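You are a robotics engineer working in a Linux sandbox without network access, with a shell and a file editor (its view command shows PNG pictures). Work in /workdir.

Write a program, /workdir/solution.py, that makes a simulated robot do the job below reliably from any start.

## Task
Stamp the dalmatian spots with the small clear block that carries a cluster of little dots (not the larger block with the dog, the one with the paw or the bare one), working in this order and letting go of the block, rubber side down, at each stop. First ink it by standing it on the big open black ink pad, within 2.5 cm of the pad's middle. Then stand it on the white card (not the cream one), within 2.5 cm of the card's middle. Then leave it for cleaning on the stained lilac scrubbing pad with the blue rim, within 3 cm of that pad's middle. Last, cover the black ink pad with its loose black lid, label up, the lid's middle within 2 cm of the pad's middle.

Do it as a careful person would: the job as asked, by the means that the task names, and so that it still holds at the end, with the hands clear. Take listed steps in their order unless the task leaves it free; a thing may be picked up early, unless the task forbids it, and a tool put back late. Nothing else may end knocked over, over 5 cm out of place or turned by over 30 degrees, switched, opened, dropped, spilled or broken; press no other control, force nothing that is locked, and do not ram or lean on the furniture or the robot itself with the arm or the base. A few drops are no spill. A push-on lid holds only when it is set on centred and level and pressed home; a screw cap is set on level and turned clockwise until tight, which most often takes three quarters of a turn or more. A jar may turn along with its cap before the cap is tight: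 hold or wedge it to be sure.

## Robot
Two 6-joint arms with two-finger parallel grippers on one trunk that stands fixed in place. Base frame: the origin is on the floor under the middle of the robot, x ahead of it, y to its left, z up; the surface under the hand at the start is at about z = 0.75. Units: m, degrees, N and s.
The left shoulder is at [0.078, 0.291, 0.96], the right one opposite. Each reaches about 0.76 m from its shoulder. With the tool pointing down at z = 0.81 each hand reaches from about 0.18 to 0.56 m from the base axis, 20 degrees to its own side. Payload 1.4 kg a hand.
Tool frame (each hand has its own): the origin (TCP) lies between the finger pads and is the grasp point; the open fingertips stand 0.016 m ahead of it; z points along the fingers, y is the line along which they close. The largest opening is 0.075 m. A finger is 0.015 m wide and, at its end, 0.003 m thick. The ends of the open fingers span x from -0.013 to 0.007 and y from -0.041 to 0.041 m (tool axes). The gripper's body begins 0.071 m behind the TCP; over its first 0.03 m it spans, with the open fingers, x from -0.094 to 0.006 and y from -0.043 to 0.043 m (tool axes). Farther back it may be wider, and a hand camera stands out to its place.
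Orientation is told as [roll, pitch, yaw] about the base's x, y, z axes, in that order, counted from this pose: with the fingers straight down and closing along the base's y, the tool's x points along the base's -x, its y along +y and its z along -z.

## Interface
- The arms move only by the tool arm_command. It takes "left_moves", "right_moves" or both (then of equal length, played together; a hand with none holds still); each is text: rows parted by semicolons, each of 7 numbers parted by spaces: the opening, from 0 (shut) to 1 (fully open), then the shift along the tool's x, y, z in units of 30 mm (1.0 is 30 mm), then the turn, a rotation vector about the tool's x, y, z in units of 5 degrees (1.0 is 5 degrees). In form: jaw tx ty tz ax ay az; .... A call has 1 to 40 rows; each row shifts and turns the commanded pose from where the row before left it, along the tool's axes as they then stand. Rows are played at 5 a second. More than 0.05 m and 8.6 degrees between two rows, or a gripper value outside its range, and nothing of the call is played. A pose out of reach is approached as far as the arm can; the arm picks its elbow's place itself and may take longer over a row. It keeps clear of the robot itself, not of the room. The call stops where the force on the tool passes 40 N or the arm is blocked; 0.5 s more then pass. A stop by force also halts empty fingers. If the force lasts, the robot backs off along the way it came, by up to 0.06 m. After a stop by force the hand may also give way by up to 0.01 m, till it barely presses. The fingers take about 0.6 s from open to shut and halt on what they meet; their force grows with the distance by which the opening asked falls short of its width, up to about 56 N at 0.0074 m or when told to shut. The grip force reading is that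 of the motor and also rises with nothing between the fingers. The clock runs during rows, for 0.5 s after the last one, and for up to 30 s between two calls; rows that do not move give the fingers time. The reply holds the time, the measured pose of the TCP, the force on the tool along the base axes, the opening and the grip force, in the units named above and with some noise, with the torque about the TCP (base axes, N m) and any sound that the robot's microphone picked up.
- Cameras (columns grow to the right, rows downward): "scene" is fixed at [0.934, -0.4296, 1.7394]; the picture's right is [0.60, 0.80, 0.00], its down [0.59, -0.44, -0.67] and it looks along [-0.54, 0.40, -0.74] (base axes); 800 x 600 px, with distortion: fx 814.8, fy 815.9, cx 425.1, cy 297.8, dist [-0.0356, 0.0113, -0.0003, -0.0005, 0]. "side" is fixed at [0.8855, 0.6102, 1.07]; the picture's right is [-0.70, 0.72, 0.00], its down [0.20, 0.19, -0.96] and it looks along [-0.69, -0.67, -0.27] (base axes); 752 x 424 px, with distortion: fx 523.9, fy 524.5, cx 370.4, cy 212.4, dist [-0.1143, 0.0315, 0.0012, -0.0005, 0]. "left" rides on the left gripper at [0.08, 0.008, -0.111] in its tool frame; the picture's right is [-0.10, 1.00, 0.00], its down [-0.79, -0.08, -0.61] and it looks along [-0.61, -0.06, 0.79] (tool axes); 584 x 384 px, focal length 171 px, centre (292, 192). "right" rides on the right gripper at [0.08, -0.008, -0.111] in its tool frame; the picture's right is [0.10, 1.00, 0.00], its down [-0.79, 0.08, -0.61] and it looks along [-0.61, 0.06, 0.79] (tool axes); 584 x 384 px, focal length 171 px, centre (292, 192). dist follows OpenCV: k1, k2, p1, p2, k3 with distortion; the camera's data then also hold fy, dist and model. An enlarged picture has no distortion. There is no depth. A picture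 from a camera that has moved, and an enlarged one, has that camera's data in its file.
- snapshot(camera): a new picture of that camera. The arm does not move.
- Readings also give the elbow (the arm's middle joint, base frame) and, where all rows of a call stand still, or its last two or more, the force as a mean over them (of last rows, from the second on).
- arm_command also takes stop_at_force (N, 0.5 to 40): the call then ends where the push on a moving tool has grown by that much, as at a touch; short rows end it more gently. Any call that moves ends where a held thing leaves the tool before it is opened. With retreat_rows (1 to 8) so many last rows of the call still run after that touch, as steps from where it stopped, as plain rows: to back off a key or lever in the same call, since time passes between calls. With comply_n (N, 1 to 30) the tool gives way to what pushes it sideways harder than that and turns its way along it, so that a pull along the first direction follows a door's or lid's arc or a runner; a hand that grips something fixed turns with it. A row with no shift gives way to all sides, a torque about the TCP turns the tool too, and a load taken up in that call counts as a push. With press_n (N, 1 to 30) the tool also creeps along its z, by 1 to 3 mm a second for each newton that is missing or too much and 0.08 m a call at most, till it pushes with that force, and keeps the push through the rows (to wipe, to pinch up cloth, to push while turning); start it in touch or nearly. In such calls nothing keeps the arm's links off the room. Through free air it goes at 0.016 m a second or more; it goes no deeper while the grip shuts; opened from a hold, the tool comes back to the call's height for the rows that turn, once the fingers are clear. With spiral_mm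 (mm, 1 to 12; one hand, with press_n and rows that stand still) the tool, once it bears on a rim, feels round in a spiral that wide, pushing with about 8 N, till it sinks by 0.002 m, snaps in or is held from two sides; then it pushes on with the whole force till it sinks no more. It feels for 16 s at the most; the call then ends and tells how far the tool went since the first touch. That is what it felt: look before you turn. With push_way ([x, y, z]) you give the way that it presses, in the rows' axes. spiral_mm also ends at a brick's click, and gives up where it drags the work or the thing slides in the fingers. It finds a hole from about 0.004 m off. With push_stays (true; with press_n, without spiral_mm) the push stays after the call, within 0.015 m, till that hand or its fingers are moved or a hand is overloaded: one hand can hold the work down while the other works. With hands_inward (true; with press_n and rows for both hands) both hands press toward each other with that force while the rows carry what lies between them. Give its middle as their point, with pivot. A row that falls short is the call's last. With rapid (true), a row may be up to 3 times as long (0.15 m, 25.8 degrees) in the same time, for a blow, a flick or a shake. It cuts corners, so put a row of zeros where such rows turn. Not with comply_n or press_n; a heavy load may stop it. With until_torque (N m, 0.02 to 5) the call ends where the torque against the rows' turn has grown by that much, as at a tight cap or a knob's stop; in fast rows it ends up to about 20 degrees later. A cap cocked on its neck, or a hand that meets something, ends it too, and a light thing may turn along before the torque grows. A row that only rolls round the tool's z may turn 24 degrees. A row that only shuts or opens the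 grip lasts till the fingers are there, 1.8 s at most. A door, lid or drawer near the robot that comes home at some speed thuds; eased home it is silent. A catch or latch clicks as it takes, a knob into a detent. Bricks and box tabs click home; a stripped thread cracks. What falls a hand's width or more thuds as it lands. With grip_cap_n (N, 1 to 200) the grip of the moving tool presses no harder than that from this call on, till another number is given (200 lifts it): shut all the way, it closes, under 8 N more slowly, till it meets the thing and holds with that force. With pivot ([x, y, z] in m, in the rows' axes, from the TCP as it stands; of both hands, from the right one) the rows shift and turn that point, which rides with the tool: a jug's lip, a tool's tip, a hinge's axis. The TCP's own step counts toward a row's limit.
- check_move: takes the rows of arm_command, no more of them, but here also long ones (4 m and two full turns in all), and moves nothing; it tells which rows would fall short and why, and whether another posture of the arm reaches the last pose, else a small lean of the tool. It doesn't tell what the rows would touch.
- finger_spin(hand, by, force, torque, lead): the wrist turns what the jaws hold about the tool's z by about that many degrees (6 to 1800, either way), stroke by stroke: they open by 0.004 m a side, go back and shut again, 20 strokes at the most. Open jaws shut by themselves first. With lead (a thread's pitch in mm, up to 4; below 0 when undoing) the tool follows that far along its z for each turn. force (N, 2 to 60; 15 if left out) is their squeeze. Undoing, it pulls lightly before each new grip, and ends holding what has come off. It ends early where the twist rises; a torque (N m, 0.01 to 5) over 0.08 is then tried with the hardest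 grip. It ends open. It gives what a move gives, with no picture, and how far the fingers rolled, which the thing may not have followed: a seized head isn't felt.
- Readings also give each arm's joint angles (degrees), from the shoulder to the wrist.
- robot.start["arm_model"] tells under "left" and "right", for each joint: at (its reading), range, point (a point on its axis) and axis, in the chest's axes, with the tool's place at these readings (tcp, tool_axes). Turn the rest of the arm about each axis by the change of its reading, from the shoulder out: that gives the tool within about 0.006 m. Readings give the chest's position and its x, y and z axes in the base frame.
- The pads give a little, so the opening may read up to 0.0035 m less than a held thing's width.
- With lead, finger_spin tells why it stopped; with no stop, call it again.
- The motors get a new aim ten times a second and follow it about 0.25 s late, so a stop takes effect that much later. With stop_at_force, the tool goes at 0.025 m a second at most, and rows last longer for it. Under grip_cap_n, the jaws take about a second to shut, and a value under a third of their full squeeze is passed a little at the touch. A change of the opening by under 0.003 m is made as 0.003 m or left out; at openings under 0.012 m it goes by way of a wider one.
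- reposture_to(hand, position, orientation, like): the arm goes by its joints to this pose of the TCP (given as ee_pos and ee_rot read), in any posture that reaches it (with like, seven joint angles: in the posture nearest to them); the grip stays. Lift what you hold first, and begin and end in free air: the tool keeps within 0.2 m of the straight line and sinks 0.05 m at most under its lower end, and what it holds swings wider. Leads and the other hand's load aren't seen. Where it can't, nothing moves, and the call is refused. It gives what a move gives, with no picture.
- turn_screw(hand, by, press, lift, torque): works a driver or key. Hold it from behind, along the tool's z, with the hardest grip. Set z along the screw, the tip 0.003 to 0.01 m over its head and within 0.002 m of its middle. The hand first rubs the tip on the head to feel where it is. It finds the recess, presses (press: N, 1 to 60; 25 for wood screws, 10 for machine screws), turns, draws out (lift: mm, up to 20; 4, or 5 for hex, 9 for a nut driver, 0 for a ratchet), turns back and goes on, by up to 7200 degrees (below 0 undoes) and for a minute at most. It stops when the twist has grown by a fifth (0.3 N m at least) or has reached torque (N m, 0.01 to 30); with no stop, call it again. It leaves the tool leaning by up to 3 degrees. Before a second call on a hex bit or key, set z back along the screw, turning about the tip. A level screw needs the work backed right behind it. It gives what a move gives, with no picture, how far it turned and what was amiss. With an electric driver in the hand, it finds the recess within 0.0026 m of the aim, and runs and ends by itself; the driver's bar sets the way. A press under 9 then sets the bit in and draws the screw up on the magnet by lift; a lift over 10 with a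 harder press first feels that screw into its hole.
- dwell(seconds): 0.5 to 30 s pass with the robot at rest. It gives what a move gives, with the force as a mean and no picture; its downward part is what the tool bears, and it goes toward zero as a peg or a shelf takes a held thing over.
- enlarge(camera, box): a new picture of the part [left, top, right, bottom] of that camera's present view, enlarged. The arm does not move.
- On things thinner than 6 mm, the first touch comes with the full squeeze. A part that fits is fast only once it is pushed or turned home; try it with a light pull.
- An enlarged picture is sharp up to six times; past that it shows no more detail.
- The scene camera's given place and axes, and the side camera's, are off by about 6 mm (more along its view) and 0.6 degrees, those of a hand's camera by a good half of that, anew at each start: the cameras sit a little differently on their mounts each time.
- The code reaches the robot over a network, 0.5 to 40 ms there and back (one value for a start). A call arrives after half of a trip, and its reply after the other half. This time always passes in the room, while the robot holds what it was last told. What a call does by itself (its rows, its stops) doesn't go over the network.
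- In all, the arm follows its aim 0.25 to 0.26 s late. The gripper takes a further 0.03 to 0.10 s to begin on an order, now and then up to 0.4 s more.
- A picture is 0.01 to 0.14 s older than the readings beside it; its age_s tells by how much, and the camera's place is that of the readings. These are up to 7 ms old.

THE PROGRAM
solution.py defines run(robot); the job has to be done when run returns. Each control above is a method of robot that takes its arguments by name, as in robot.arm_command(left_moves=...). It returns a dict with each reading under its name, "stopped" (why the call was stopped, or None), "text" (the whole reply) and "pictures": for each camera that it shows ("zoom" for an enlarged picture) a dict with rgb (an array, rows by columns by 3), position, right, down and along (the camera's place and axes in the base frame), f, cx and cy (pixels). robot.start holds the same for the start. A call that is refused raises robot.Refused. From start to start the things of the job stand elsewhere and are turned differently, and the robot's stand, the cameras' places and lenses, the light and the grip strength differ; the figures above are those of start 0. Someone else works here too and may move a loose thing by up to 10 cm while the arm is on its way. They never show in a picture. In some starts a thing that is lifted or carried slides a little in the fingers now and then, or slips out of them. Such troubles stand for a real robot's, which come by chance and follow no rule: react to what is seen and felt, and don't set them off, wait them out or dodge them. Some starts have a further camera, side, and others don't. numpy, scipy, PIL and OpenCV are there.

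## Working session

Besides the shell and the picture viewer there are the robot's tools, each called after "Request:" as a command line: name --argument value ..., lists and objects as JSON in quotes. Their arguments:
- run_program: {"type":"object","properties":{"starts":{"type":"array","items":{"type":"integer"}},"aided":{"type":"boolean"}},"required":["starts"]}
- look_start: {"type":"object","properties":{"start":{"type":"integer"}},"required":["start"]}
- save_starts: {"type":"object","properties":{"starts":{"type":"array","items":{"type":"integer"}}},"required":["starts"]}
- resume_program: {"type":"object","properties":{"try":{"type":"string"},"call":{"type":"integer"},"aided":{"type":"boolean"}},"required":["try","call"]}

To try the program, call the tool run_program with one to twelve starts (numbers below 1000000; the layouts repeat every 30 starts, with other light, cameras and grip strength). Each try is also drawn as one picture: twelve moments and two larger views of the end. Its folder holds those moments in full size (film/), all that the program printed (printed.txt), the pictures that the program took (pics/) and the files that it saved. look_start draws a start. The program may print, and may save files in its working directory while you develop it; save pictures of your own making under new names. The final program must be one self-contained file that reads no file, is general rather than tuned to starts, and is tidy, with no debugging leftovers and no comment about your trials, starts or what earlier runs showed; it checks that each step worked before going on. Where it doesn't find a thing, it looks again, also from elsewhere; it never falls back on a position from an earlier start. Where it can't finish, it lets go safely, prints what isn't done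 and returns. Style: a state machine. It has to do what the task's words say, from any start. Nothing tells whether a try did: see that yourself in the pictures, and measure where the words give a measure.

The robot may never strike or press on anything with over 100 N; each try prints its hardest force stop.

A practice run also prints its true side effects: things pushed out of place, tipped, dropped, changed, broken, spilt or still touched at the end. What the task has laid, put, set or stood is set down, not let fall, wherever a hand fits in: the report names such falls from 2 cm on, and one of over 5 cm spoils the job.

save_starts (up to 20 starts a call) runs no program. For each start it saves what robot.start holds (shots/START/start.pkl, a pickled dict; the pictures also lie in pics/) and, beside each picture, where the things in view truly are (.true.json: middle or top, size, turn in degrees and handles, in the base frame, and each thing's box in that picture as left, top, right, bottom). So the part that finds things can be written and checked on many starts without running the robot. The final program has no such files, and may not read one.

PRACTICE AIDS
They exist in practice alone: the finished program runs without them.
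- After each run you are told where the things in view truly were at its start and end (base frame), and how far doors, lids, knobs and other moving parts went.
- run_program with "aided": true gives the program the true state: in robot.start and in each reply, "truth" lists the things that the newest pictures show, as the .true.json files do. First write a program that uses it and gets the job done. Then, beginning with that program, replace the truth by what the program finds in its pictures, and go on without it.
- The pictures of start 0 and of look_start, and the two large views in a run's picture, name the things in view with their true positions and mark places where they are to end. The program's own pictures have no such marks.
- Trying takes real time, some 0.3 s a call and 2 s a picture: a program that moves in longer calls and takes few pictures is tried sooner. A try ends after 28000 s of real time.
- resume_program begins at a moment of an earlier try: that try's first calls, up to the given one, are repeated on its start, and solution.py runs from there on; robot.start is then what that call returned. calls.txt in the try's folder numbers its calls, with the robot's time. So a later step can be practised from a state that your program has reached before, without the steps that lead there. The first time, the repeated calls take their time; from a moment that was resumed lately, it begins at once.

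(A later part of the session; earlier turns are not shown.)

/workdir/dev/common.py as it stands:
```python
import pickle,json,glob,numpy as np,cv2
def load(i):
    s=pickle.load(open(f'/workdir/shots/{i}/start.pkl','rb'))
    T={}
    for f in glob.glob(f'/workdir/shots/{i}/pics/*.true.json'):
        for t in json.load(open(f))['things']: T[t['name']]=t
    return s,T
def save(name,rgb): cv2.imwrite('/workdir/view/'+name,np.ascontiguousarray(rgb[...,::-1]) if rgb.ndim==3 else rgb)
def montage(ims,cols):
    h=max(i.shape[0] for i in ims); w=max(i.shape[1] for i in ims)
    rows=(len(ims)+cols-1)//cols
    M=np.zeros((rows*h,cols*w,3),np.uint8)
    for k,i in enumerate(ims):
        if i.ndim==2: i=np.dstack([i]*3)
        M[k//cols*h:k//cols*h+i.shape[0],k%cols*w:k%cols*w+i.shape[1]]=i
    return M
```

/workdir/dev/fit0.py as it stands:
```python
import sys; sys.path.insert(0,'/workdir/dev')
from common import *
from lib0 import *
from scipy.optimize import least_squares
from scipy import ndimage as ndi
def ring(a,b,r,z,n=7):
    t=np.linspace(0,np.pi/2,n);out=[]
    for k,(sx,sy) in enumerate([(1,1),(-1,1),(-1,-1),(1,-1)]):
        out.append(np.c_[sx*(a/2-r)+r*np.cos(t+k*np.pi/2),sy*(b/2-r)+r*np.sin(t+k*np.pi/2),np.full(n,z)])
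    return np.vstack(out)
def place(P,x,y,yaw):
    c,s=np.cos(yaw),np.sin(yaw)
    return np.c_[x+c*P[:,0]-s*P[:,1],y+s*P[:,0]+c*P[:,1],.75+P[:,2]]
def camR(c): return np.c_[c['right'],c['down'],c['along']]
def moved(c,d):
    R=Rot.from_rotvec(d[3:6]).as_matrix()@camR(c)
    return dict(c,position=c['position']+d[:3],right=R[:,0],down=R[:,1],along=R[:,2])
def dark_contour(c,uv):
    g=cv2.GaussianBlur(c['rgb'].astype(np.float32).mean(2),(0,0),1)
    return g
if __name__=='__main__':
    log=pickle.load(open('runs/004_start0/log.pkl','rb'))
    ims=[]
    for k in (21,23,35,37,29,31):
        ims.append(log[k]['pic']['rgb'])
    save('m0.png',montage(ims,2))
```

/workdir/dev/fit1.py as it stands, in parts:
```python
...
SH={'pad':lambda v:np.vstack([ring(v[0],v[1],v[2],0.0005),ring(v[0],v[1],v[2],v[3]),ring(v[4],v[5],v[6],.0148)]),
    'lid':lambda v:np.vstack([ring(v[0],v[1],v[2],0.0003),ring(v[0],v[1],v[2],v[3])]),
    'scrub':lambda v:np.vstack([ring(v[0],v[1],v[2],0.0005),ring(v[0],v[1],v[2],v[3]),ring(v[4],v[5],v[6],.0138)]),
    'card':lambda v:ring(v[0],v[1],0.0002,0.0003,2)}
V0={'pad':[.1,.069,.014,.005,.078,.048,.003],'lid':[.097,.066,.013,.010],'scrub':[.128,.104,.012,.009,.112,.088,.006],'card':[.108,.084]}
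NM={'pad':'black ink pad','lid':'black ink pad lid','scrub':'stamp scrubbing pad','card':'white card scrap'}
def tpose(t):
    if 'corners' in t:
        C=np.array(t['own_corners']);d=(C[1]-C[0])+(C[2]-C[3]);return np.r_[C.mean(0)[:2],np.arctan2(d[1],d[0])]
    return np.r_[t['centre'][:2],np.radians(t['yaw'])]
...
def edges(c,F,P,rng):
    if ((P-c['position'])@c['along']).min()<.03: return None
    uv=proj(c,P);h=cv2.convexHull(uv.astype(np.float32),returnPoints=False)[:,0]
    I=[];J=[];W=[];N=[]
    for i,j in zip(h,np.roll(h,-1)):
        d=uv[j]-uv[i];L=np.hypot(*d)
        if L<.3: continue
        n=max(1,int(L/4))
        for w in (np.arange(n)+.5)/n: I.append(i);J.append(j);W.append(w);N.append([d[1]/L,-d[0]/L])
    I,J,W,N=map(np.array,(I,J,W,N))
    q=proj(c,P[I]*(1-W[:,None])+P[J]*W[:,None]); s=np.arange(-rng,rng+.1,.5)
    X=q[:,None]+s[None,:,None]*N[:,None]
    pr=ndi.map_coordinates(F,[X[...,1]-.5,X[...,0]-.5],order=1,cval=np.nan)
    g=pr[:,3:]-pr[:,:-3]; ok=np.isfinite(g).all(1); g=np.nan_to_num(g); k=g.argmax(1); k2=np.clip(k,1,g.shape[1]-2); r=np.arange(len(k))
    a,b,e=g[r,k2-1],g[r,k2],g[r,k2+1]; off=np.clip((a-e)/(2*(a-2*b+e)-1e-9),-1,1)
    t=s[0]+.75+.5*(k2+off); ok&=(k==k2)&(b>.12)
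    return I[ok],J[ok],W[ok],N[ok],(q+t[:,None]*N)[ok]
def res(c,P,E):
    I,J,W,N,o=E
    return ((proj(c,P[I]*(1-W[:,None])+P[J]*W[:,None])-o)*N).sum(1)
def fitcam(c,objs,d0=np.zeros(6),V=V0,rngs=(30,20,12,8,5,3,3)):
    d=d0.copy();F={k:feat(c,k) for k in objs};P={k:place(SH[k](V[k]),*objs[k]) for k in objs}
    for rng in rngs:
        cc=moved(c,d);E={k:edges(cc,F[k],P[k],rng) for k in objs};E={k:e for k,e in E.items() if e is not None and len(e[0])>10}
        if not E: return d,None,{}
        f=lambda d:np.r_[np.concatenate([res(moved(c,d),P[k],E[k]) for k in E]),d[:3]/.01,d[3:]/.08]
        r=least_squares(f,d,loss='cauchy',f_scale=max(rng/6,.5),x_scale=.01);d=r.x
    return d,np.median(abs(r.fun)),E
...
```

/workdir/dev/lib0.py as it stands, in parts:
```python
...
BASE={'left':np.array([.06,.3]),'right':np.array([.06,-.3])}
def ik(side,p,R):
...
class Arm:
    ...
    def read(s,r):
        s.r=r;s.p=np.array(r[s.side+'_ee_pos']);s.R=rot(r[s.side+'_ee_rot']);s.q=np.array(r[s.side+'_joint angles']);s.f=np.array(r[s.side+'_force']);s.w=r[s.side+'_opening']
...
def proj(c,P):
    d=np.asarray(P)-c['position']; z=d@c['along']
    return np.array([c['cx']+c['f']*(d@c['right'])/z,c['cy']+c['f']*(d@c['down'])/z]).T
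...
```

View /workdir/view/m0.png

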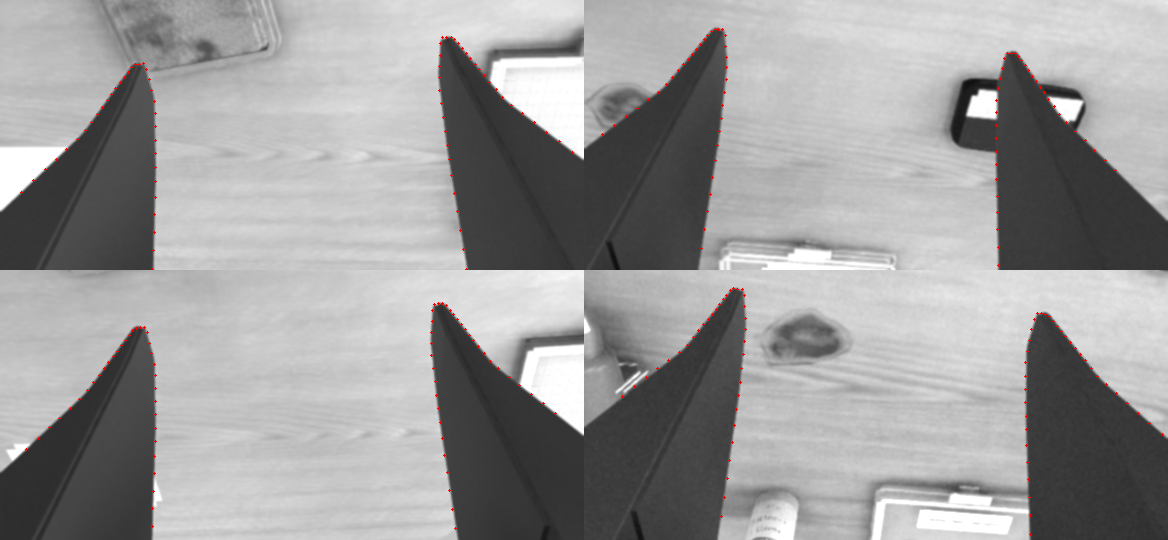

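```bash
cd /workdir && sed -i 's/^V=np.array.*/V=np.array([[-34,37.5,-27.5],[-20,37.5,-4.5],[-6.3,37.5,12.5],[4.9,38.1,16.4],[4.9,41.2,16.4],[7.8,42.9,-6.5],[7.8,44.5,-14.8],[7.8,52,-32.5]])*1e-3/' dev/fing3.py && python3 dev/fing3.py | sed -n 7,14p && python3 -c "
import pickle,numpy as np
D=np.array(list(pickle.load(open('dev/mounts.pkl','rb')).values()));print(D.mean(0)*1e3,D.std(0)*1e3)"
cat > dev/fit2.py <<'E'
import sys; sys.path.insert(0,"/workdir/dev")
from fit1 import *
import fit1
from kin import fk
MT=pickle.load(open('dev/mounts.pkl','rb'))
BODY=np.array([[251,160],[255,180],[252,245],[338,245],[333,180],[337,160],[345,160],[432,245],[432,270],[392,325],[362,384],[222,384],[190,325],[150,265],[150,240],[240,160]],np.float32)
def masked(E,c):
    I,J,W,N,o=E;u=(o-[c['cx'],c['cy']])/c['f']*171.1+[292,192]
    ok=np.array([cv2.pointPolygonTest(BODY,(float(a),float(b)),True)<-4 for a,b in u],bool)
    return tuple(e[ok] for e in E)
e0=fit1.edges
fit1.edges=lambda c,F,P,rng:(lambda E:None if E is None else masked(E,c))(e0(c,F,P,rng))
data=[]
for n in (1,3,6,8,10,12,14,19):
    log=pickle.load(open(f'runs/005_start{n}/log.pkl','rb'));T=dict(log[0]['truth']);model=log[0]['start']['arm_model']
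    for l in log[1:]:
        T.update(l['truth'])
        if l['cam'] not in('left','right') or l['tag'] in('fingers','blockzoom'): continue
        m=MT[n,l['side']];c=moved(l['pic'],np.r_[l['R']@m[:3],l['R']@m[3:]])
        objs={k:tpose(T[nm]) for k,nm in NM.items()}
        if l['tag']=='zoom': d,md,E=fitcam(c,objs,d,rngs=(8,5,3,3))
        else: d,md,E=fitcam(c,objs,rngs=(20,15,12,8,5,3,3))
        if md is None: continue
        data.append(dict(n=n,side=l['side'],c={k:v for k,v in c.items() if k!='rgb'},d=d,md=md,E=E,objs=objs,q=l['q'],p=l['p'],R=l['R'],model=model[l['side']],tag=l['tag']))
pickle.dump(data,open('dev/data.pkl','wb'))
print(len(data),np.percentile([x['md'] for x in data],[10,50,90]))
E
python3 dev/fit2.py
```

```text
[[-34.1  37.5 -27.5]
 [-20.1  37.5  -4.5]
 [ -6.3  37.5  12.5]
 [  4.7  38.1  16.4]
 [  4.7  41.2  16.4]
 [  7.8  42.7  -6.5]
 [  7.8  44.1 -14.8]
 [  7.8  51.6 -32.5]]
[-0.34796528 -0.21859518 -0.49498701  0.2064194  -0.92522893 -0.19992816] [3.03054014 1.67272665 3.44422385 2.74475859 2.89190474 1.86532224]
205 [0.116  0.2503 0.3672]
```

```bash
cd /workdir && cat > dev/fit3.py <<'E'
import sys; sys.path.insert(0,"/workdir/dev")
from fit1 import *
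from kin import fk
from scipy.sparse import lil_matrix
data=[x for x in pickle.load(open('dev/data.pkl','rb')) if x['md']<.6 and sum(len(e[0])>25 for e in x['E'].values())>=2]
print(len(data))
keys=list(V0);off=np.cumsum([0]+[len(V0[k]) for k in keys]);nv=off[-1]
O={}
for x in data:
    for k in x['E']: O.setdefault((x['n'],k,tuple(x['objs'][k][:2].round(2))),len(O))
def unpack(x): return {k:np.array(V0[k])+x[off[i]:off[i+1]] for i,k in enumerate(keys)},x[nv:nv+3*len(O)].reshape(-1,3),x[nv+3*len(O):].reshape(-1,6)
def f(x,sp=False):
    V,P,D=unpack(x);S={k:SH[k](V[k]) for k in keys};r=[];idx=[]
    for j,e in enumerate(data):
        c=moved(e['c'],D[j])
        for k,E in e['E'].items():
            o=O[e['n'],k,tuple(e['objs'][k][:2].round(2))]
            r.append(res(c,place(S[k],*(e['objs'][k]+P[o])),E)/(.4*(e['c']['f']/171)**.5))
            i=keys.index(k);idx.append(list(range(off[i],off[i+1]))+list(range(nv+3*o,nv+3*o+3))+list(range(nv+3*len(O)+6*j,nv+3*len(O)+6*j+6)))
    pr=np.r_[x[:nv]/.002,(P/[.0001,.0001,.002]).ravel()]
    if sp:
        M=lil_matrix((sum(map(len,r))+len(pr),len(x)));a=0
        for rr,ii in zip(r,idx): M[a:a+len(rr),ii]=1;a+=len(rr)
        for i in range(len(pr)): M[a+i,i]=1
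        return M.tocsr()
    return np.r_[np.concatenate(r),pr]
x=np.r_[np.zeros(nv+3*len(O)),np.concatenate([e['d'] for e in data])]
from scipy.optimize._numdiff import approx_derivative
import scipy.sparse as sp, scipy.sparse.linalg as sl
S=f(x,True);npri=nv+3*len(O)
for it in range(7):
    r=f(x);J=approx_derivative(f,x,method='2-point',sparsity=S,abs_step=1e-6);w=1/(1+r**2);w[-npri:]=1
    x=x-sl.spsolve((J.T@sp.diags(w)@J).tocsc(),J.T@(w*r));print(np.median(abs(r)))
V,P,D=unpack(x)
for k in V: print(k,(V[k]*1e3).round(1))
out=[]
for j,e in enumerate(data):
    d=D[j];Q=Rot.from_rotvec(d[3:]).as_matrix();c=e['c'];p=c['position']+d[:3]+Q@(e['p']-c['position']);R=Q@e['R']
    dq=ik(e['side'],p,R)[1]-ik(e['side'],e['p'],e['R'])[1]
    out.append(dict(n=e['n'],side=e['side'],q=ik(e['side'],e['p'],e['R'])[1],dq=dq,p=e['p'],R=e['R'],pt=p,Rt=R,tag=e['tag'],ne={k:len(v[0]) for k,v in e['E'].items()}))
pickle.dump(out,open('dev/errs.pkl','wb'))
for e in out:
    if e['n'] in (1,6): print(e['n'],e['side'][0],e['q'].round(0),'dq',e['dq'].round(1),'dp',((e['pt']-e['p'])*1e3).round(0),len(e['ne']))
E
python3 dev/fit3.py
```

```text
148
0.578568778753434
0.42107127639177244
0.38871830916793415
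0.3813566902414356
0.37751094985510647
0.37786551812308766
0.37909514945861333
pad [98.3 66.5 15.8  6.1 73.3 44.2  3.5]
lid [95.3 63.7 14.3 10.1]
scrub [126.7 103.2  12.4   8.6 107.3  76.7   3.6]
card [108.3  84.5]
1 l [ 12.   4. 104.  73.  91.  12.] dq [ 1.3  2.1 -0.7  1.1 -3.4 -0.9] dp [-0. -5. -5.] 3
1 r [-12.   5. 102.  73.  90. -11.] dq [ 0.5 -0.9  0.6 -0.5 -1.1  2.4] dp [-1.  1.  1.] 4
1 r [ 39.  25. 102.  21. 115. -34.] dq [ 0.8 -0.4  1.6 -1.6 -2.2  2.2] dp [-3. -1. -4.] 3
1 r [ 39.  25. 102.  21. 115. -34.] dq [ 0.7 -0.3  1.5 -1.7 -2.1  2.2] dp [-2. -1. -5.] 3
1 r [46. 44. 74. 61. 70. 88.] dq [ 0.3 -0.3  1.1 -1.1 -1.2  1.9] dp [ 1. -0. -2.] 3
1 r [ 29.  40.  73.  37.  96. -10.] dq [ 0.7 -0.6  1.4 -1.  -1.8  2.2] dp [-3.  2. -1.] 3
1 r [ 25.  50.  72.  34. 123. -51.] dq [ 0.5 -0.1  0.3 -0.1 -1.4  1.7] dp [-2.  0. -2.] 3
1 r [46. 53. 51. 75. 80. 90.] dq [ 0.1 -0.4  1.6 -1.3 -1.3  2.1] dp [ 3. -1. -4.] 3
1 r [ -0. -13. 149.   4.  88.   2.] dq [ 0.4 -0.6  0.5 -0.3 -1.   2.1] dp [-1.  1.  1.] 3
1 r [34. 57. 49. 68. 70. 74.] dq [ 0.1 -0.8  1.8 -1.4 -1.2  2. ] dp [ 2. -1. -1.] 3
1 r [-12.   5. 103.  73.  90. -12.] dq [ 0.5 -1.1  0.9 -0.7 -1.1  2.4] dp [-1.  1.  1.] 4
1 l [  5.  18. 108.  53.  90. -63.] dq [ 1.9  2.6 -1.9  2.2 -3.5 -0.2] dp [-0.  0. -3.] 2
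1 l [ -1.  -2. 138.  25.  85.  16.] dq [ 1.6  3.8 -2.   1.6 -3.3 -0.4] dp [-1. -3. -8.] 4
1 l [-24.  56.  44.  79.  80.  88.] dq [ 1.8  5.  -8.2  6.7 -2.1 -0.5] dp [-1. 10. -5.] 3
1 l [-19.  40.  81.  38.  70.  41.] dq [ 1.4  3.4 -4.8  5.7 -2.3 -0.5] dp [-2.  6. -7.] 3
1 l [-35.  37.  85.  50.  96. -32.] dq [ 2.3  2.3 -2.3  3.5 -2.5  0.4] dp [-0. 12. -6.] 3
1 l [-35.  21. 114.   7.  86.   5.] dq [ 2.4  2.6 -2.3  4.  -3.4  0.5] dp [  0.  11. -13.] 3
1 l [-24.  57.  53.  62.  85.  30.] dq [ 1.7  4.4 -6.8  6.4 -2.4 -0.5] dp [-3.  9. -6.] 3
1 l [-24.  57.  53.  62.  85.  30.] dq [ 1.6  4.5 -7.3  6.8 -2.2 -0.5] dp [-2.  9. -5.] 2
1 l [ 12.   4. 103.  73.  90.  12.] dq [ 1.5  1.8 -0.2  0.7 -3.7 -0.8] dp [-1. -5. -6.] 3
6 l [ 12.   5. 103.  73.  90.  11.] dq [ 0.7 -3.5  4.6 -4.3 -0.6 -0.1] dp [-3.  1. -6.] 2
6 r [-12.   4. 103.  73.  90. -12.] dq [ 1.3  1.6 -1.9  2.6 -0.6 -0.2] dp [-1.  4.  3.] 4
6 r [  0.   5. 126.  48.  90.  12.] dq [ 0.1  2.3 -2.1  2.5 -0.5 -1.2] dp [-1. -2.  0.] 3
6 r [  0.   5. 126.  48.  90.  12.] dq [-0.2  3.2 -2.7  2.6 -0.1 -1.7] dp [ 1. -3. -1.] 2
6 r [34. 47. 73. 59. 80. 91.] dq [-0.7  2.3 -2.8  3.2 -1.1 -2.1] dp [  1. -10.  -5.] 3
6 r [34. 35. 87. 49. 73. 62.] dq [-1.1  2.2 -2.2  2.8 -0.3 -2.7] dp [  1. -12.  -6.] 3
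6 r [ 31.  49.  66.  37. 103. -24.] dq [-0.2  2.9 -3.8  4.4 -0.7 -2. ] dp [ -1.  -6. -11.] 3
6 r [41. 61. 41. 58. 66. 50.] dq [-0.8  4.  -6.1  5.1 -0.5 -2.4] dp [  1. -12.  -9.] 2
6 r [38. 42. 67. 72. 80. 93.] dq [-0.2  2.6 -2.8  3.3 -1.3 -1.8] dp [-1. -8. -7.] 3
6 r [ 27.  -3. 145.  39.  90. -91.] dq [-0.9  3.1 -2.   2.2 -0.7 -2.4] dp [ 1. -5. -3.] 3
6 r [38. 51. 50. 65. 63. 63.] dq [-0.8  2.6 -3.2  3.2 -0.4 -2.6] dp [  1. -11.  -7.] 2
6 r [-12.   4. 103.  74.  89. -11.] dq [ 1.3  1.6 -1.9  2.5 -0.6 -0.1] dp [-1.  4.  3.] 4
6 l [ -24.    2.  128.   59.  129. -103.] dq [ 0.  -2.6  3.  -3.2  0.1 -0.9] dp [-1.  1. -2.] 2
6 l [  2.  18. 118.  44.  90. -45.] dq [ 0.5 -1.7  3.  -3.7 -0.4 -0.3] dp [ 0.  1. -3.] 2
6 l [-31.  57.  42.  63.  98. -21.] dq [-0.2 -3.   5.8 -4.5  0.6 -1.1] dp [-0. -1.  0.] 2
6 l [-43.  42.  68.  50.  88.   4.] dq [-0.4 -1.4  3.1 -3.3  0.8 -1.2] dp [-1. -2. -2.] 3
6 l [ 12.   4. 103.  73.  90.  12.] dq [ 0.8 -3.2  4.2 -4.  -0.8 -0. ] dp [-3.  1. -6.] 2
```

```bash
cd /workdir && cat > dev/fit4.py <<'E'
import sys; sys.path.insert(0,"/workdir/dev")
from fit1 import *
out=[e for e in pickle.load(open('dev/errs.pkl','rb')) if e['tag']!='zoom' and len(e['ne'])>=2]
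def jac(side,p,R):
    W=p-0.044*R[:,0]-0.1663*R[:,2];b=np.r_[BASE[side],.96]
    v=W[:2]-b[:2];u=np.r_[v/np.hypot(*v),0];n=np.array([-u[1],u[0],0]);q=np.radians(ik(side,p,R)[1])
    S=b+.02*u;E=S+.264*(u*np.sin(q[1])+np.array([0,0,1])*np.cos(q[1]));d=R[:,2]-(R[:,2]@n)*n;d/=np.linalg.norm(d)
    ax=[(b,np.array([0,0,1.])),(S,n),(E,n),(W-.074*d,n),(W,np.cross(d,n)),(W,R[:,2])]
    J=np.array([np.r_[np.cross(a,p-o),a] for o,a in ax]).T
    tau=np.array([sum(m*np.cross(c-o,[0,0,-9.8])@a for m,c in [(1.2,(S+E)/2),(1.0,(E+W-.074*d)/2),(.6,W-.03*d),(.7,W+.07*R[:,2])][[0,0,1,2,3,3][i]:]) for i,(o,a) in enumerate(ax)])
    return J,tau
G={}
for e in out:
    e['y']=np.r_[e['pt']-e['p'],Rot.from_matrix(e['Rt']@e['R'].T).as_rotvec()];e['J'],e['tau']=jac(e['side'],e['p'],e['R']);G.setdefault((e['n'],e['side']),[]).append(e)
for g,L in G.items():
    Y=np.array([np.r_[e['y'][:3]*1e3,np.degrees(e['R'].T@e['y'][3:])] for e in L]);print(g,len(L),Y.mean(0).round(1),Y.std(0).round(1))
sg=np.r_[[.001]*3,[.004]*3]
def run(name,cols,pri,shared=None):
    A=[];y=[];k=len(pri);ns=0 if shared is None else shared(out[0]).shape[1]
    for gi,(g,L) in enumerate(G.items()):
        for e in L:
            a=np.zeros((6,k*len(G)+ns));a[:,gi*k:gi*k+k]=cols(e)
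            if ns:a[:,-ns:]=shared(e)
            A.append(a/sg[:,None]);y.append(e['y']/sg)
    A=np.vstack(A);y=np.concatenate(y);P=np.diag(np.r_[np.tile(1/np.array(pri)**2,len(G)),np.full(ns,1.)]);H=A.T@A+P;x=np.linalg.solve(H,A.T@y)
    r=(y-A@x).reshape(-1,6);Hi=np.linalg.inv(H);loo=np.array([np.linalg.solve(np.eye(6)-A[6*i:6*i+6]@Hi@A[6*i:6*i+6].T,r[i]) for i in range(len(r))])
    sc=sg*np.r_[[1e3]*3,[57.3]*3];X=x[:k*len(G)].reshape(-1,k)
    print(name,'res',(r.std(0)*sc).round(2),'loo',(loo.std(0)*sc).round(2),'\n   mean',(X.mean(0)*1e3).round(0),'std',(X.std(0)*1e3).round(0),'shared',(x[k*len(G):]*1e3).round(1))
toolc=lambda e:np.block([[e['R'],np.zeros((3,3))],[np.zeros((3,3)),e['R']]])
sag=lambda e:e['J'][:,1:5]*e['tau'][1:5]
run('joints',lambda e:e['J'],[.04]*6)
run('joints+sag',lambda e:e['J'],[.04]*6,sag)
run('tool',toolc,[.005]*3+[.04]*3)
run('joints+tool',lambda e:np.c_[e['J'],toolc(e)],[.015]*6+[.005]*3+[.04]*3)
run('joints+tool+sag',lambda e:np.c_[e['J'],toolc(e)],[.015]*6+[.005]*3+[.04]*3,sag)
run('joints+toolrot+sag',lambda e:np.c_[e['J'],toolc(e)[:,3:]],[.015]*6+[.04]*3,sag)
run('joints+tool+ownsag',lambda e:np.c_[e['J'],toolc(e),sag(e)],[.015]*6+[.005]*3+[.04]*3+[.002,.002,.005,.005],sag)
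basec=lambda e:np.block([[np.eye(3),-np.cross(np.eye(3),e['p']-np.r_[BASE[e['side']],.9]).T],[np.zeros((3,3)),np.eye(3)]])
run('joints+tool+base+sag',lambda e:np.c_[e['J'],toolc(e),basec(e)],[.015]*6+[.003]*3+[.04]*3+[.003]*3+[.01]*3,sag)
E
python3 dev/fit4.py
```

```text
(1, 'left') 9 [-1.   3.9 -6.6  2.6  2.2 -2.4] [1.  6.7 2.7 1.7 1.9 0.5]
(1, 'right') 9 [-0.7  0.1 -1.3  0.7 -0.4  1.7] [2.  1.  1.8 0.7 0.8 0.2]
(3, 'right') 8 [ 0.3 -3.8 -3.6  0.1  0.4 -2.8] [4.  3.9 2.5 2.2 1.3 0.5]
(3, 'left') 5 [ 4.1  7.1 -6.1 -0.8  2.2  5.1] [2.6 2.8 1.1 2.  0.7 0.7]
(6, 'left') 6 [-1.3  0.  -3.2  0.6 -1.8 -1.2] [1.3 1.2 2.3 1.1 1.2 0.7]
(6, 'right') 10 [ 0.  -5.8 -4.3  1.1  1.2 -2. ] [1.  5.7 4.6 2.  1.5 0.6]
(8, 'left') 8 [-0.  -0.2 -2.4 -0.3 -1.2 -2.3] [1.  1.7 2.2 1.  0.7 0.3]
(8, 'right') 10 [-0.6  0.7 -2.6 -0.8 -0.5  1.8] [1.3 2.  1.4 0.6 0.6 0.2]
(10, 'left') 8 [ 0.7  6.2 -7.1 -0.4  3.6 -2.9] [8.  7.  4.  2.3 2.6 1. ]
(10, 'right') 9 [ 1.8 -4.5 -2.4  1.1  1.9 -0. ] [2.3 2.9 3.8 1.7 1.6 0.6]
(12, 'left') 9 [-0.4  0.6 -3.   0.2  0.4 -1. ] [1.3 1.9 1.1 0.5 0.3 0.2]
(12, 'right') 10 [-2.8  3.4  2.2  1.  -2.7 -0.9] [1.  4.5 3.1 1.2 0.8 0.7]
(14, 'left') 8 [-6.2  4.9 -6.1 -0.4 -3.8 -0.1] [16.2 17.  15.8  1.4  5.   4.1]
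(14, 'right') 8 [-0.8  4.   1.6  1.  -1.4 -3.8] [2.1 3.3 1.1 1.9 1.6 0.8]
(19, 'left') 9 [-0.5  2.1 -4.2  0.5 -0.2 -1. ] [0.9 2.9 1.8 0.8 0.8 0.3]
(19, 'right') 8 [ 0.7 -2.8 -3.6 -0.2  0.5 -3. ] [0.6 4.4 1.5 1.  0.5 0.2]
joints res [4.51 4.73 5.39 1.35 0.61 0.87] loo [5.43 5.46 6.22 1.48 0.67 1.  ] 
   mean [  4.   2.  12.  -8.  -4. -11.] std [11. 33. 50. 54. 24. 36.] shared []
joints+sag res [4.45 4.65 5.37 1.36 0.56 0.87] loo [5.37 5.37 6.22 1.49 0.62 1.  ] 
   mean [  4.  -9.   9. -11.  -4. -11.] std [11. 34. 51. 55. 24. 36.] shared [ 1.   1.3  7.6 -7.8]
tool res [4.92 6.03 4.62 1.91 1.4  0.89] loo [5.61 6.85 5.25 2.18 1.59 1.02] 
   mean [  2.  -0.   3.   6.   1. -16.] std [ 3.  3.  2. 15. 33. 38.] shared []
joints+tool res [4.12 3.88 4.68 1.3  0.66 0.86] loo [6.15 5.69 5.5  1.54 0.85 0.99] 
   mean [ 4.  4.  7. -4. -4. -1.  0. -0.  0.  0. -4. -9.] std [12. 22. 45. 55. 24.  5.  3.  2.  7.  4. 12. 31.] shared []
joints+tool+sag res [4.1  3.82 4.65 1.3  0.62 0.86] loo [6.1  5.61 5.46 1.55 0.81 0.99] 
   mean [ 4. -5. -3.  1. -4. -1. -1. -0.  2.  0. -7. -9.] std [12. 23. 45. 55. 24.  5.  3.  2.  6.  4. 13. 31.] shared [ 0.6  1.8 12.5 29.4]
joints+toolrot+sag res [4.38 4.63 4.83 1.32 0.64 0.86] loo [5.28 5.43 5.75 1.56 0.87 0.99] 
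   mean [ 4. -2.  0. -5. -5. -6.  0. -6. -5.] std [12. 27. 39. 42. 24. 29.  4. 14. 32.] shared [ 0.5  1.9  9.3 19.6]
joints+tool+ownsag res [4.14 3.91 4.59 1.24 0.56 0.86] loo [6.36 5.89 5.55 1.54 0.97 0.99] 
   mean [ 3. -4. -4.  1. -4. -1. -1. -0.  2. -0. -7. -9.  0.  0.  0.  0.] std [13. 32. 34. 55. 24.  5.  2.  2.  8.  4. 15. 32.  2.  3. 10.  3.] shared [ 0.5  2.  11.6 31.4]
joints+tool+base+sag res [2.88 2.6  3.03 1.06 0.49 0.71] loo [5.15 5.28 5.22 1.7  0.86 1.01] 
   mean [  3. -23.   4.   4.   0.  -2.  -0.  -1.   3.   1.  -8.  -1.   4.   3.  -1.  -3.   1.   7.] std [14. 28. 46. 52. 38.  6.  3.  4.  2.  9. 13. 38.  9.  9.  3. 27. 24. 22.] shared [ 1.   3.3 12.6 45.2]
```

```bash
cd /workdir && sed -i "s/and len(e\['ne'\])>=2\]/and len(e['ne'])>=2 and e['n'] not in (10,14)]/" dev/fit4.py && cat >> dev/fit4.py <<'E'
for g in [(1,'left'),(6,'right'),(3,'right')]:
  for e in G[g]:
    n=e['J'][3:,1];B=np.c_[np.cross(n,[0,0,1]),n,[0,0,1]]
    print(g,e['q'].round(0),(B.T@e['y'][:3]*1e3).round(1),np.degrees(B.T@e['y'][3:]).round(1),e['tau'][1:5].round(1))
E
python3 dev/fit4.py | tail -n +13
```

```text
joints res [2.13 2.61 2.22 0.5  0.51 0.2 ] loo [2.41 2.88 2.64 0.57 0.57 0.22] 
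   mean [ 3.  4.  8. -4. -5. -7.] std [12. 25. 34. 40. 22. 40.] shared []
joints+sag res [2.12 2.55 2.28 0.51 0.42 0.2 ] loo [2.43 2.82 2.75 0.58 0.46 0.23] 
   mean [ 3. -5. 13. -7. -5. -7.] std [12. 25. 34. 41. 22. 39.] shared [  0.8  -0.9  10.1 -14. ]
tool res [2.02 4.21 2.42 1.24 1.16 0.27] loo [2.31 4.74 2.72 1.41 1.33 0.3 ] 
   mean [  1.   0.   3.   7.   0. -11.] std [ 2.  3.  2. 16. 25. 40.] shared []
joints+tool res [1.9  2.07 1.65 0.47 0.44 0.19] loo [2.63 2.65 2.01 0.61 0.55 0.22] 
   mean [ 3.  3.  2.  4. -6. -1.  0.  0.  2. -0. -2. -7.] std [13. 18. 22. 33. 21.  5.  3.  2.  2.  4.  7. 35.] shared []
joints+tool+sag res [1.85 1.98 1.63 0.42 0.33 0.2 ] loo [2.54 2.54 2.03 0.55 0.43 0.23] 
   mean [ 3. -8. -0. 11. -6. -1. -0.  0.  5. -0. -6. -7.] std [13. 18. 22. 33. 22.  5.  3.  1.  2.  4.  7. 35.] shared [ 0.7 -0.7 20.9 31. ]
joints+toolrot+sag res [1.97 2.39 1.89 0.47 0.4  0.19] loo [2.32 2.78 2.23 0.63 0.5  0.22] 
   mean [ 3. -1.  4. -4. -6.  1.  0. -2. -8.] std [13. 21. 27. 33. 22. 21.  4.  9. 32.] shared [ 0.5  0.6 10.  -2.6]
joints+tool+ownsag res [1.77 1.96 1.33 0.41 0.32 0.2 ] loo [2.5  2.54 1.77 0.54 0.42 0.23] 
   mean [ 3. -7. -4. 10. -6. -1. -0.  0.  4. -1. -5. -6.  0.  0.  0.  0.] std [13. 27. 17. 34. 22.  5.  2.  1.  2.  4.  7. 35.  1.  2.  5.  1.] shared [ 0.6  0.3 19.1 28. ]
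joints+tool+base+sag res [0.88 1.05 1.24 0.25 0.25 0.19] loo [1.62 1.74 1.79 0.37 0.4  0.23] 
   mean [  4. -16.   5.  12.  -7.  -1.  -1.  -0.   3.   0.  -3.  -4.   2.   1.  -0.   3.  -5.   2.] std [11. 10.  5. 26. 24.  6.  1.  1.  1.  7.  6. 33.  6.  3.  2.  4.  5.  5.] shared [ 0.8  0.3 17.2 25.1]
(1, 'left') [ 12.   4. 104.  73.  91.  12.] [-1.3 -5.2 -5.1] [-3.4  2.5  2.3] [ 4.9  4.4  0.  -0. ]
(1, 'left') [  5.  18. 108.  53.  90. -63.] [-0.   0.5 -2.5] [-3.5  2.8  2.2] [6.5 4.1 0.  0. ]
(1, 'left') [ -1.  -2. 138.  25.  85.  16.] [-1.1 -2.5 -8.1] [-3.3  3.4  1. ] [3.9 4.1 0.4 0. ]
(1, 'left') [-24.  56.  44.  79.  80.  88.] [-5.3  9.  -5.5] [-2.2  3.6  2.3] [10.7  4.5  0.   0.1]
(1, 'left') [-19.  40.  81.  38.  70.  41.] [-4.1  4.8 -6.6] [-2.4  4.4  1.1] [9.5 4.7 0.4 0.2]
(1, 'left') [-35.  37.  85.  50.  96. -32.] [-6.8  9.4 -5.8] [-2.5  3.5  1.7] [ 8.9  4.4  0.2 -0. ]
(1, 'left') [-35.  21. 114.   7.  86.   5.] [ -6.    9.2 -13.2] [-2.5  4.2 -0. ] [7.3 4.6 0.8 0. ]
(1, 'left') [-24.  57.  53.  62.  85.  30.] [-6.1  7.  -6.2] [-2.5  4.   1.9] [10.9  4.6  0.2  0. ]
(1, 'left') [ 12.   4. 103.  73.  90.  12.] [-2. -5. -6.] [-3.7  2.2  2.3] [ 5.   4.4  0.  -0. ]
(6, 'right') [-12.   4. 103.  73.  90. -12.] [-1.9  3.7  2.9] [-0.6  2.3  1.5] [ 4.9  4.4 -0.   0. ]
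(6, 'right') [  0.   5. 126.  48.  90.  12.] [-0.9 -1.8  0.3] [-0.5  2.6  1.4] [4.6 4.  0.  0. ]
(6, 'right') [34. 47. 73. 59. 80. 91.] [-5.  -9.1 -5.4] [-1.1  3.   1.3] [9.8 4.3 0.  0.1]
(6, 'right') [34. 35. 87. 49. 73. 62.] [ -6.1 -10.   -6.3] [-0.5  3.6  1.4] [8.7 4.4 0.2 0.1]
(6, 'right') [ 31.  49.  66.  37. 103. -24.] [ -3.8  -5.1 -10.8] [-1.5  3.   1.3] [10.6  4.9  0.6 -0.1]
(6, 'right') [41. 61. 41. 58. 66. 50.] [-6.6 -9.8 -9.3] [-1.1  4.   1.2] [11.4  4.8  0.4  0.2]
(6, 'right') [38. 42. 67. 72. 80. 93.] [-5.7 -5.2 -6.8] [-1.2  3.4  1.6] [ 9.4  4.4 -0.   0.1]
(6, 'right') [ 27.  -3. 145.  39.  90. -91.] [-1.4 -5.1 -2.6] [-0.6  3.3  1.5] [ 3.1  3.5 -0.  -0. ]
(6, 'right') [38. 51. 50. 65. 63. 63.] [-6.1 -9.2 -7.5] [-0.9  3.8  1.3] [10.6  4.7  0.3  0.2]
(6, 'right') [-12.   4. 103.  74.  89. -11.] [-1.4  3.8  2.7] [-0.6  2.2  1.5] [ 5.   4.4 -0.   0. ]
(3, 'right') [-12.   5. 102.  73.  90. -12.] [-7.7  0.8  1. ] [0.3 0.8 2.1] [ 5.1  4.4 -0.   0. ]
(3, 'right') [ 12.  19. 111.  22.  91.  -2.] [-0.9 -0.7 -4.7] [-1.8  2.2  2.3] [ 7.   4.6  0.6 -0. ]
(3, 'right') [35. 33. 85. 61. 90. 99.] [-3.7 -6.2 -3. ] [-1.3  3.1  2.8] [8.4 4.3 0.  0. ]
(3, 'right') [ 34.  63.  39.  74. 100. -67.] [ 0.9 -6.1 -4.9] [0.2 2.7 3. ] [11.2  4.5  0.1 -0.1]
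(3, 'right') [33. 46. 70. 38. 76. 27.] [-4.  -7.  -7.3] [-2.4  3.   2.3] [10.3  4.9  0.5  0.1]
(3, 'right') [42. 41. 79. 63. 70. 97.] [-3.2 -8.3 -4.1] [-1.1  3.9  2.5] [ 9.1  4.2 -0.1  0.2]
(3, 'right') [ 33.  62.  44.  70. 100. -71.] [ 2.5 -7.1 -4.9] [0.3 2.6 2.9] [11.2  4.5  0.1 -0.1]
(3, 'right') [-12.   4. 103.  73.  90. -12.] [-3.9  0.5 -0.8] [0.5 1.1 2.4] [ 5.   4.4 -0.  -0. ]
```

```bash
cd /workdir && python3 - <<'E'
import re
s=open('dev/fit4.py').read()
s=s[:s.index("run('joints',")]+'''
basec=lambda e:np.block([[np.eye(3),-np.cross(np.eye(3),e['p']-np.r_[BASE[e['side']],.9]).T],[np.zeros((3,3)),np.eye(3)]])
sag=lambda e:e['J'][:,1:4]*(e['tau'][1:4]-[8,4.4,0])
run('j+shift',lambda e:np.c_[e['J'],basec(e)[:,:3]],[.025]*6+[.02]*3)
run('j+shift+sag',lambda e:np.c_[e['J'],basec(e)[:,:3]],[.025]*6+[.02]*3,sag)
run('j+shift+tool+sag',lambda e:np.c_[e['J'],basec(e)[:,:3],toolc(e)],[.025]*6+[.02]*3+[.001]*3+[.004]*3,sag)
run('j+base+tool+sag',lambda e:np.c_[e['J'],basec(e),toolc(e)],[.025]*6+[.02]*3+[.005]*3+[.001]*3+[.004]*3,sag)
run('j+base+tool+ownsag',lambda e:np.c_[e['J'],basec(e),toolc(e),sag(e)],[.025]*6+[.02]*3+[.005]*3+[.001]*3+[.004]*3+[.0005,.002,.01],sag)
'''
s=s.replace("    sc=sg*","    if name=='j+shift+tool+sag': print((x[:k*len(G)].reshape(-1,k)[:,:9]*np.r_[[57.3]*6,[1e3]*3]).round(1))\n    sc=sg*")
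open('dev/fit4.py','w').write(s)
E
python3 dev/fit4.py | tail -n +13
```

```text
j+shift res [1.15 1.65 1.36 0.46 0.47 0.19] loo [1.55 2.01 1.64 0.53 0.54 0.22] 
   mean [ 1. -2. 11. -1. -5. -9.  1.  1. -1.] std [ 8.  7.  9. 34. 21. 39.  8.  3.  3.] shared []
j+shift+sag res [1.03 1.43 1.3  0.45 0.35 0.19] loo [1.4  1.74 1.61 0.52 0.4  0.22] 
   mean [  2. -15.  12.   8.  -5.  -8.   3.   1.  -5.] std [ 7.  6. 10. 36. 21. 38.  8.  3.  3.] shared [ 2.  -4.1 12. ]
[[  1.   -1.1   0.7   3.3  -2.8  -1.2  14.3   3.5  -9.1]
 [  0.1  -0.5  -0.1   0.   -1.2   1.8  -2.2   1.2  -4.5]
 [ -0.8  -0.2  -0.1   2.9  -0.4  -3.4   8.    7.6  -3.9]
 [ -0.3  -1.1   0.5   2.9   2.    4.5  10.4  -5.   -8.6]
 [  0.6  -1.3   0.7  -1.8  -0.1  -0.3  -7.5  -1.1  -6.6]
 [  0.    0.2  -0.    3.   -0.7  -1.4  10.2   1.6  -2.3]
 [ -0.1  -1.    1.3  -1.8   1.1  -2.1  -3.2  -1.1  -3.8]
 [ -0.4  -0.8   0.2  -0.4   0.8   1.3  -3.1  -0.3  -7. ]
 [  0.2  -1.1   0.4   0.9  -0.2  -0.7   3.6  -0.6  -7.1]
 [  0.   -0.8  -0.2  -2.6  -1.6  -0.8 -13.4   3.5  -6. ]
 [  0.8  -0.9   0.3   0.4  -1.1  -0.3   0.6  -0.3  -7.1]
 [ -0.3  -0.7   1.5   0.3   0.5  -3.1   6.7   1.8  -1.1]]
j+shift+tool+sag res [0.9  1.16 1.23 0.37 0.28 0.19] loo [1.46 1.64 1.58 0.48 0.36 0.22] 
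   mean [  1. -14.   8.  10.  -5.  -8.   2.   1.  -6.  -1.  -0.   0.  -1.  -1.  -0.] std [ 8.  7.  9. 34. 22. 36.  8.  3.  2.  1.  0.  0.  4.  5.  1.] shared [ 1.8 -3.  14.6]
j+base+tool+sag res [0.84 1.05 1.23 0.28 0.25 0.18] loo [1.42 1.57 1.72 0.39 0.36 0.22] 
   mean [  3. -16.   5.  18.  -7.  -6.   3.   1.  -5.   2.  -5.   2.  -1.  -0.   1.   0.  -0.  -0.] std [10.  8.  6. 33. 23. 35.  7.  3.  2.  3.  3.  4.  1.  0.  0.  5.  5.  1.] shared [ 1.6 -4.1 15.2]
j+base+tool+ownsag res [0.85 1.04 1.19 0.28 0.22 0.18] loo [1.48 1.61 1.73 0.39 0.35 0.22] 
   mean [  4. -16.   5.  18.  -7.  -5.   3.   1.  -5.   2.  -5.   2.  -1.  -0.   1.  -0.  -0.  -0.   0.  -0.   0.] std [10.  7.  5. 33. 23. 35.  7.  3.  2.  3.  3.  4.  1.  0.  0.  5.  5.  1.  0.  1.  4.] shared [ 1.5 -3.7 15.8]
```

```bash
cd /workdir
cat > dev/dots0.py <<'E'
import sys; sys.path.insert(0,"/workdir/dev")
from fit1 import *
MT=pickle.load(open('dev/mounts.pkl','rb'))
def refr(c,P,top,n=1.49):
    C=c['position'];d=P[:,:2]-C[:2];D=np.linalg.norm(d,axis=1);H=C[2]-top;h=top-P[:,2];s=np.zeros(len(P))
    for _ in range(6):
        si=(D-s)/np.hypot(D-s,H)/n;s=h*si/np.sqrt(1-si*si)
    return np.c_[P[:,:2]-d/D[:,None]*s[:,None],np.full(len(P),top)]
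data=pickle.load(open('dev/data.pkl','rb'));ims=[];tops=[]
g=np.mgrid[-.03:.03:.00025,-.03:.03:.00025];G=np.c_[g[1].ravel(),-g[0].ravel(),np.full(g[0].size,.001)]
for n in (1,3,6,8,12,19):
    log=pickle.load(open(f'runs/005_start{n}/log.pkl','rb'));T=log[0]['truth'];b=tpose(T['small acrylic block'])
    for l in log[1:]:
        if l['tag']=='blockzoom':
            x=[x for x in data if x['n']==n and np.allclose(x['q'],l['q']) and x['side']==l['side']]
            if not x or sum(len(e[0])>25 for e in x[0]['E'].values())<2: continue
            m=MT[n,l['side']];c=moved(moved(l['pic'],np.r_[l['R']@m[:3],l['R']@m[3:]]),x[0]['d'])
        elif l['tag']=='block6': c=l['pic'];continue
        else: continue
        uv=proj(c,refr(c,place(G,*b),.77)).reshape(240,240,2).astype(np.float32)-.5
        ims.append(cv2.remap(c['rgb'],uv,None,cv2.INTER_LINEAR))
        uv=proj(c,place(G+[0,0,.019],*b)).reshape(240,240,2).astype(np.float32)-.5
        tops.append(cv2.remap(c['rgb'],uv,None,cv2.INTER_LINEAR))
print(len(ims));pickle.dump(ims,open('dev/dotims.pkl','wb'))
nm=lambda i:np.clip(i*(140/np.median(i)),0,255).astype(np.uint8)
save('m0.png',montage([nm(i) for i in ims[:12]]+[nm(i) for i in tops[:6]],6))
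E
python3 dev/dots0.py
```

```text
24
```

View /workdir/view/m0.png

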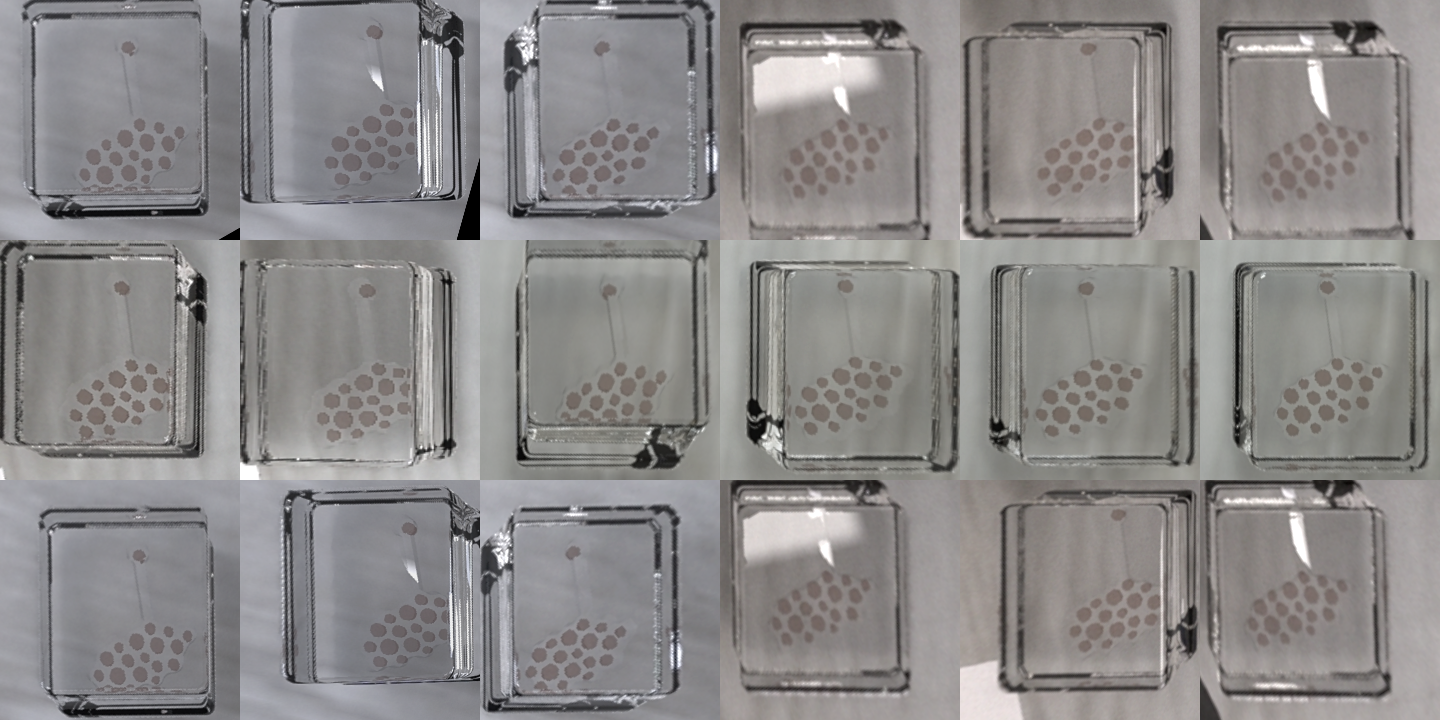

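```bash
cd /workdir && cat >> dev/dots0.py <<'E'
def ft(i):
    x=np.log(i.astype(np.float32)+8);f=x[...,0]-.5*(x[...,1]+x[...,2]);return f-cv2.GaussianBlur(f,(0,0),12)
F=[ft(i) for i in ims];ref=F[11];acc=[];W=[]
for it in range(3):
    acc=[];W=[];rg=[]
    for f,i in zip(F,ims):
        r=cv2.matchTemplate(f,ref[105:205,55:175].copy(),cv2.TM_CCOEFF_NORMED);_,v,_,(x,y)=cv2.minMaxLoc(r)
        M=np.array([[1,0,x-55],[0,1,y-105]],np.float32)
        try:
            mk=np.zeros((240,240),np.uint8);mk[100:205,55:190]=1;mk[25:70,105:145]=1
            _,M=cv2.findTransformECC(ref,f,M,cv2.MOTION_AFFINE,(3,50,1e-5),mk,5)
        except cv2.error: continue
        W.append(M);acc.append(cv2.warpAffine(f,M,(240,240),flags=cv2.WARP_INVERSE_MAP|1));rg.append(cv2.warpAffine(nm(i),M,(240,240),flags=cv2.WARP_INVERSE_MAP|1))
    Mm=np.median(W,0).astype(np.float32);ref=cv2.warpAffine(np.median(acc,0),Mm,(240,240));avg=cv2.warpAffine(np.median(rg,0).astype(np.uint8),Mm,(240,240))
print(np.array([(M@[120,150,1]-[120,150])/4 for M in W]).round(1).T,np.array([np.sqrt(np.linalg.det(M[:,:2])) for M in W]).round(2))
g=avg.astype(np.float32).mean(2);m=(g<(np.median(g[60:100,70:110])+np.median(g[ref>np.percentile(ref,98)]))/2)&(ref>0)
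n,lab,st,ce=cv2.connectedComponentsWithStats(m.astype(np.uint8),connectivity=4)
print([(round(c[0]/4-30,1),round(30-c[1]/4,1),round((s[4]/np.pi)**.5/4,2)) for s,c in zip(st[1:].tolist(),ce[1:].tolist()) if s[4]>20])
print(avg[60:100,70:110].mean((0,1)),avg[m].mean(0))
save('m0.png',cv2.resize(montage([avg,np.clip(128+ref*1500,0,255).astype(np.uint8),m.astype(np.uint8)*255],3),None,fx=1.5,fy=1.5))
E
python3 dev/dots0.py
```

```text
24
[[ 0.5  2.2 -1.2 -3.7  0.3 -3.9 -1.6  0.2  0.6 -0.6 -0.3 -0.1 -0.1  1.1 -0.7 -0.2  0.6 -0.9  0.4 -0.5  0.6 -0.5  0.6 -0.3]
 [-0.2 -3.6 -0.1  0.  -0.5  0.9  0.   0.9  0.8 -0.8 -0.2 -0.4 -2.   1.3 -1.4  0.7  3.2 -1.8 -2.5 -2.2  0.6 -1.6 -1.2  1.4]] [1.   1.01 0.99 1.   0.99 1.   1.   1.01 1.   0.99 0.99 1.   0.97 0.99 0.99 1.   1.02 1.02 0.99 1.01 0.99 0.99 1.   1.  ]
[(1.8, 28.4, 1.23), (-12.0, 29.2, 0.82), (-5.1, 28.9, 0.83), (11.3, 28.3, 1.66), (15.9, 28.1, 0.83), (25.7, 28.4, 0.88), (1.7, 17.9, 1.77), (21.8, 17.4, 0.72), (4.3, -1.3, 1.58), (9.2, -2.2, 1.43), (14.3, -3.4, 1.35), (0.7, -4.8, 2.18), (6.2, -5.8, 2.1), (11.5, -6.2, 1.92), (-4.0, -6.3, 1.39), (22.2, -12.2, 1.49), (-7.2, -9.3, 1.97), (2.9, -9.0, 1.31), (-1.6, -9.7, 1.72), (10.6, -11.0, 1.67), (6.2, -11.4, 1.56), (1.6, -13.5, 2.06), (-4.4, -13.9, 2.26), (-9.4, -13.7, 1.59), (5.8, -15.0, 1.18), (-1.0, -17.4, 1.33), (-6.8, -17.8, 1.59), (20.9, -19.9, 0.68)]
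[140.6213 139.89   137.935 ] [119.0351 112.6946 110.7281]
```

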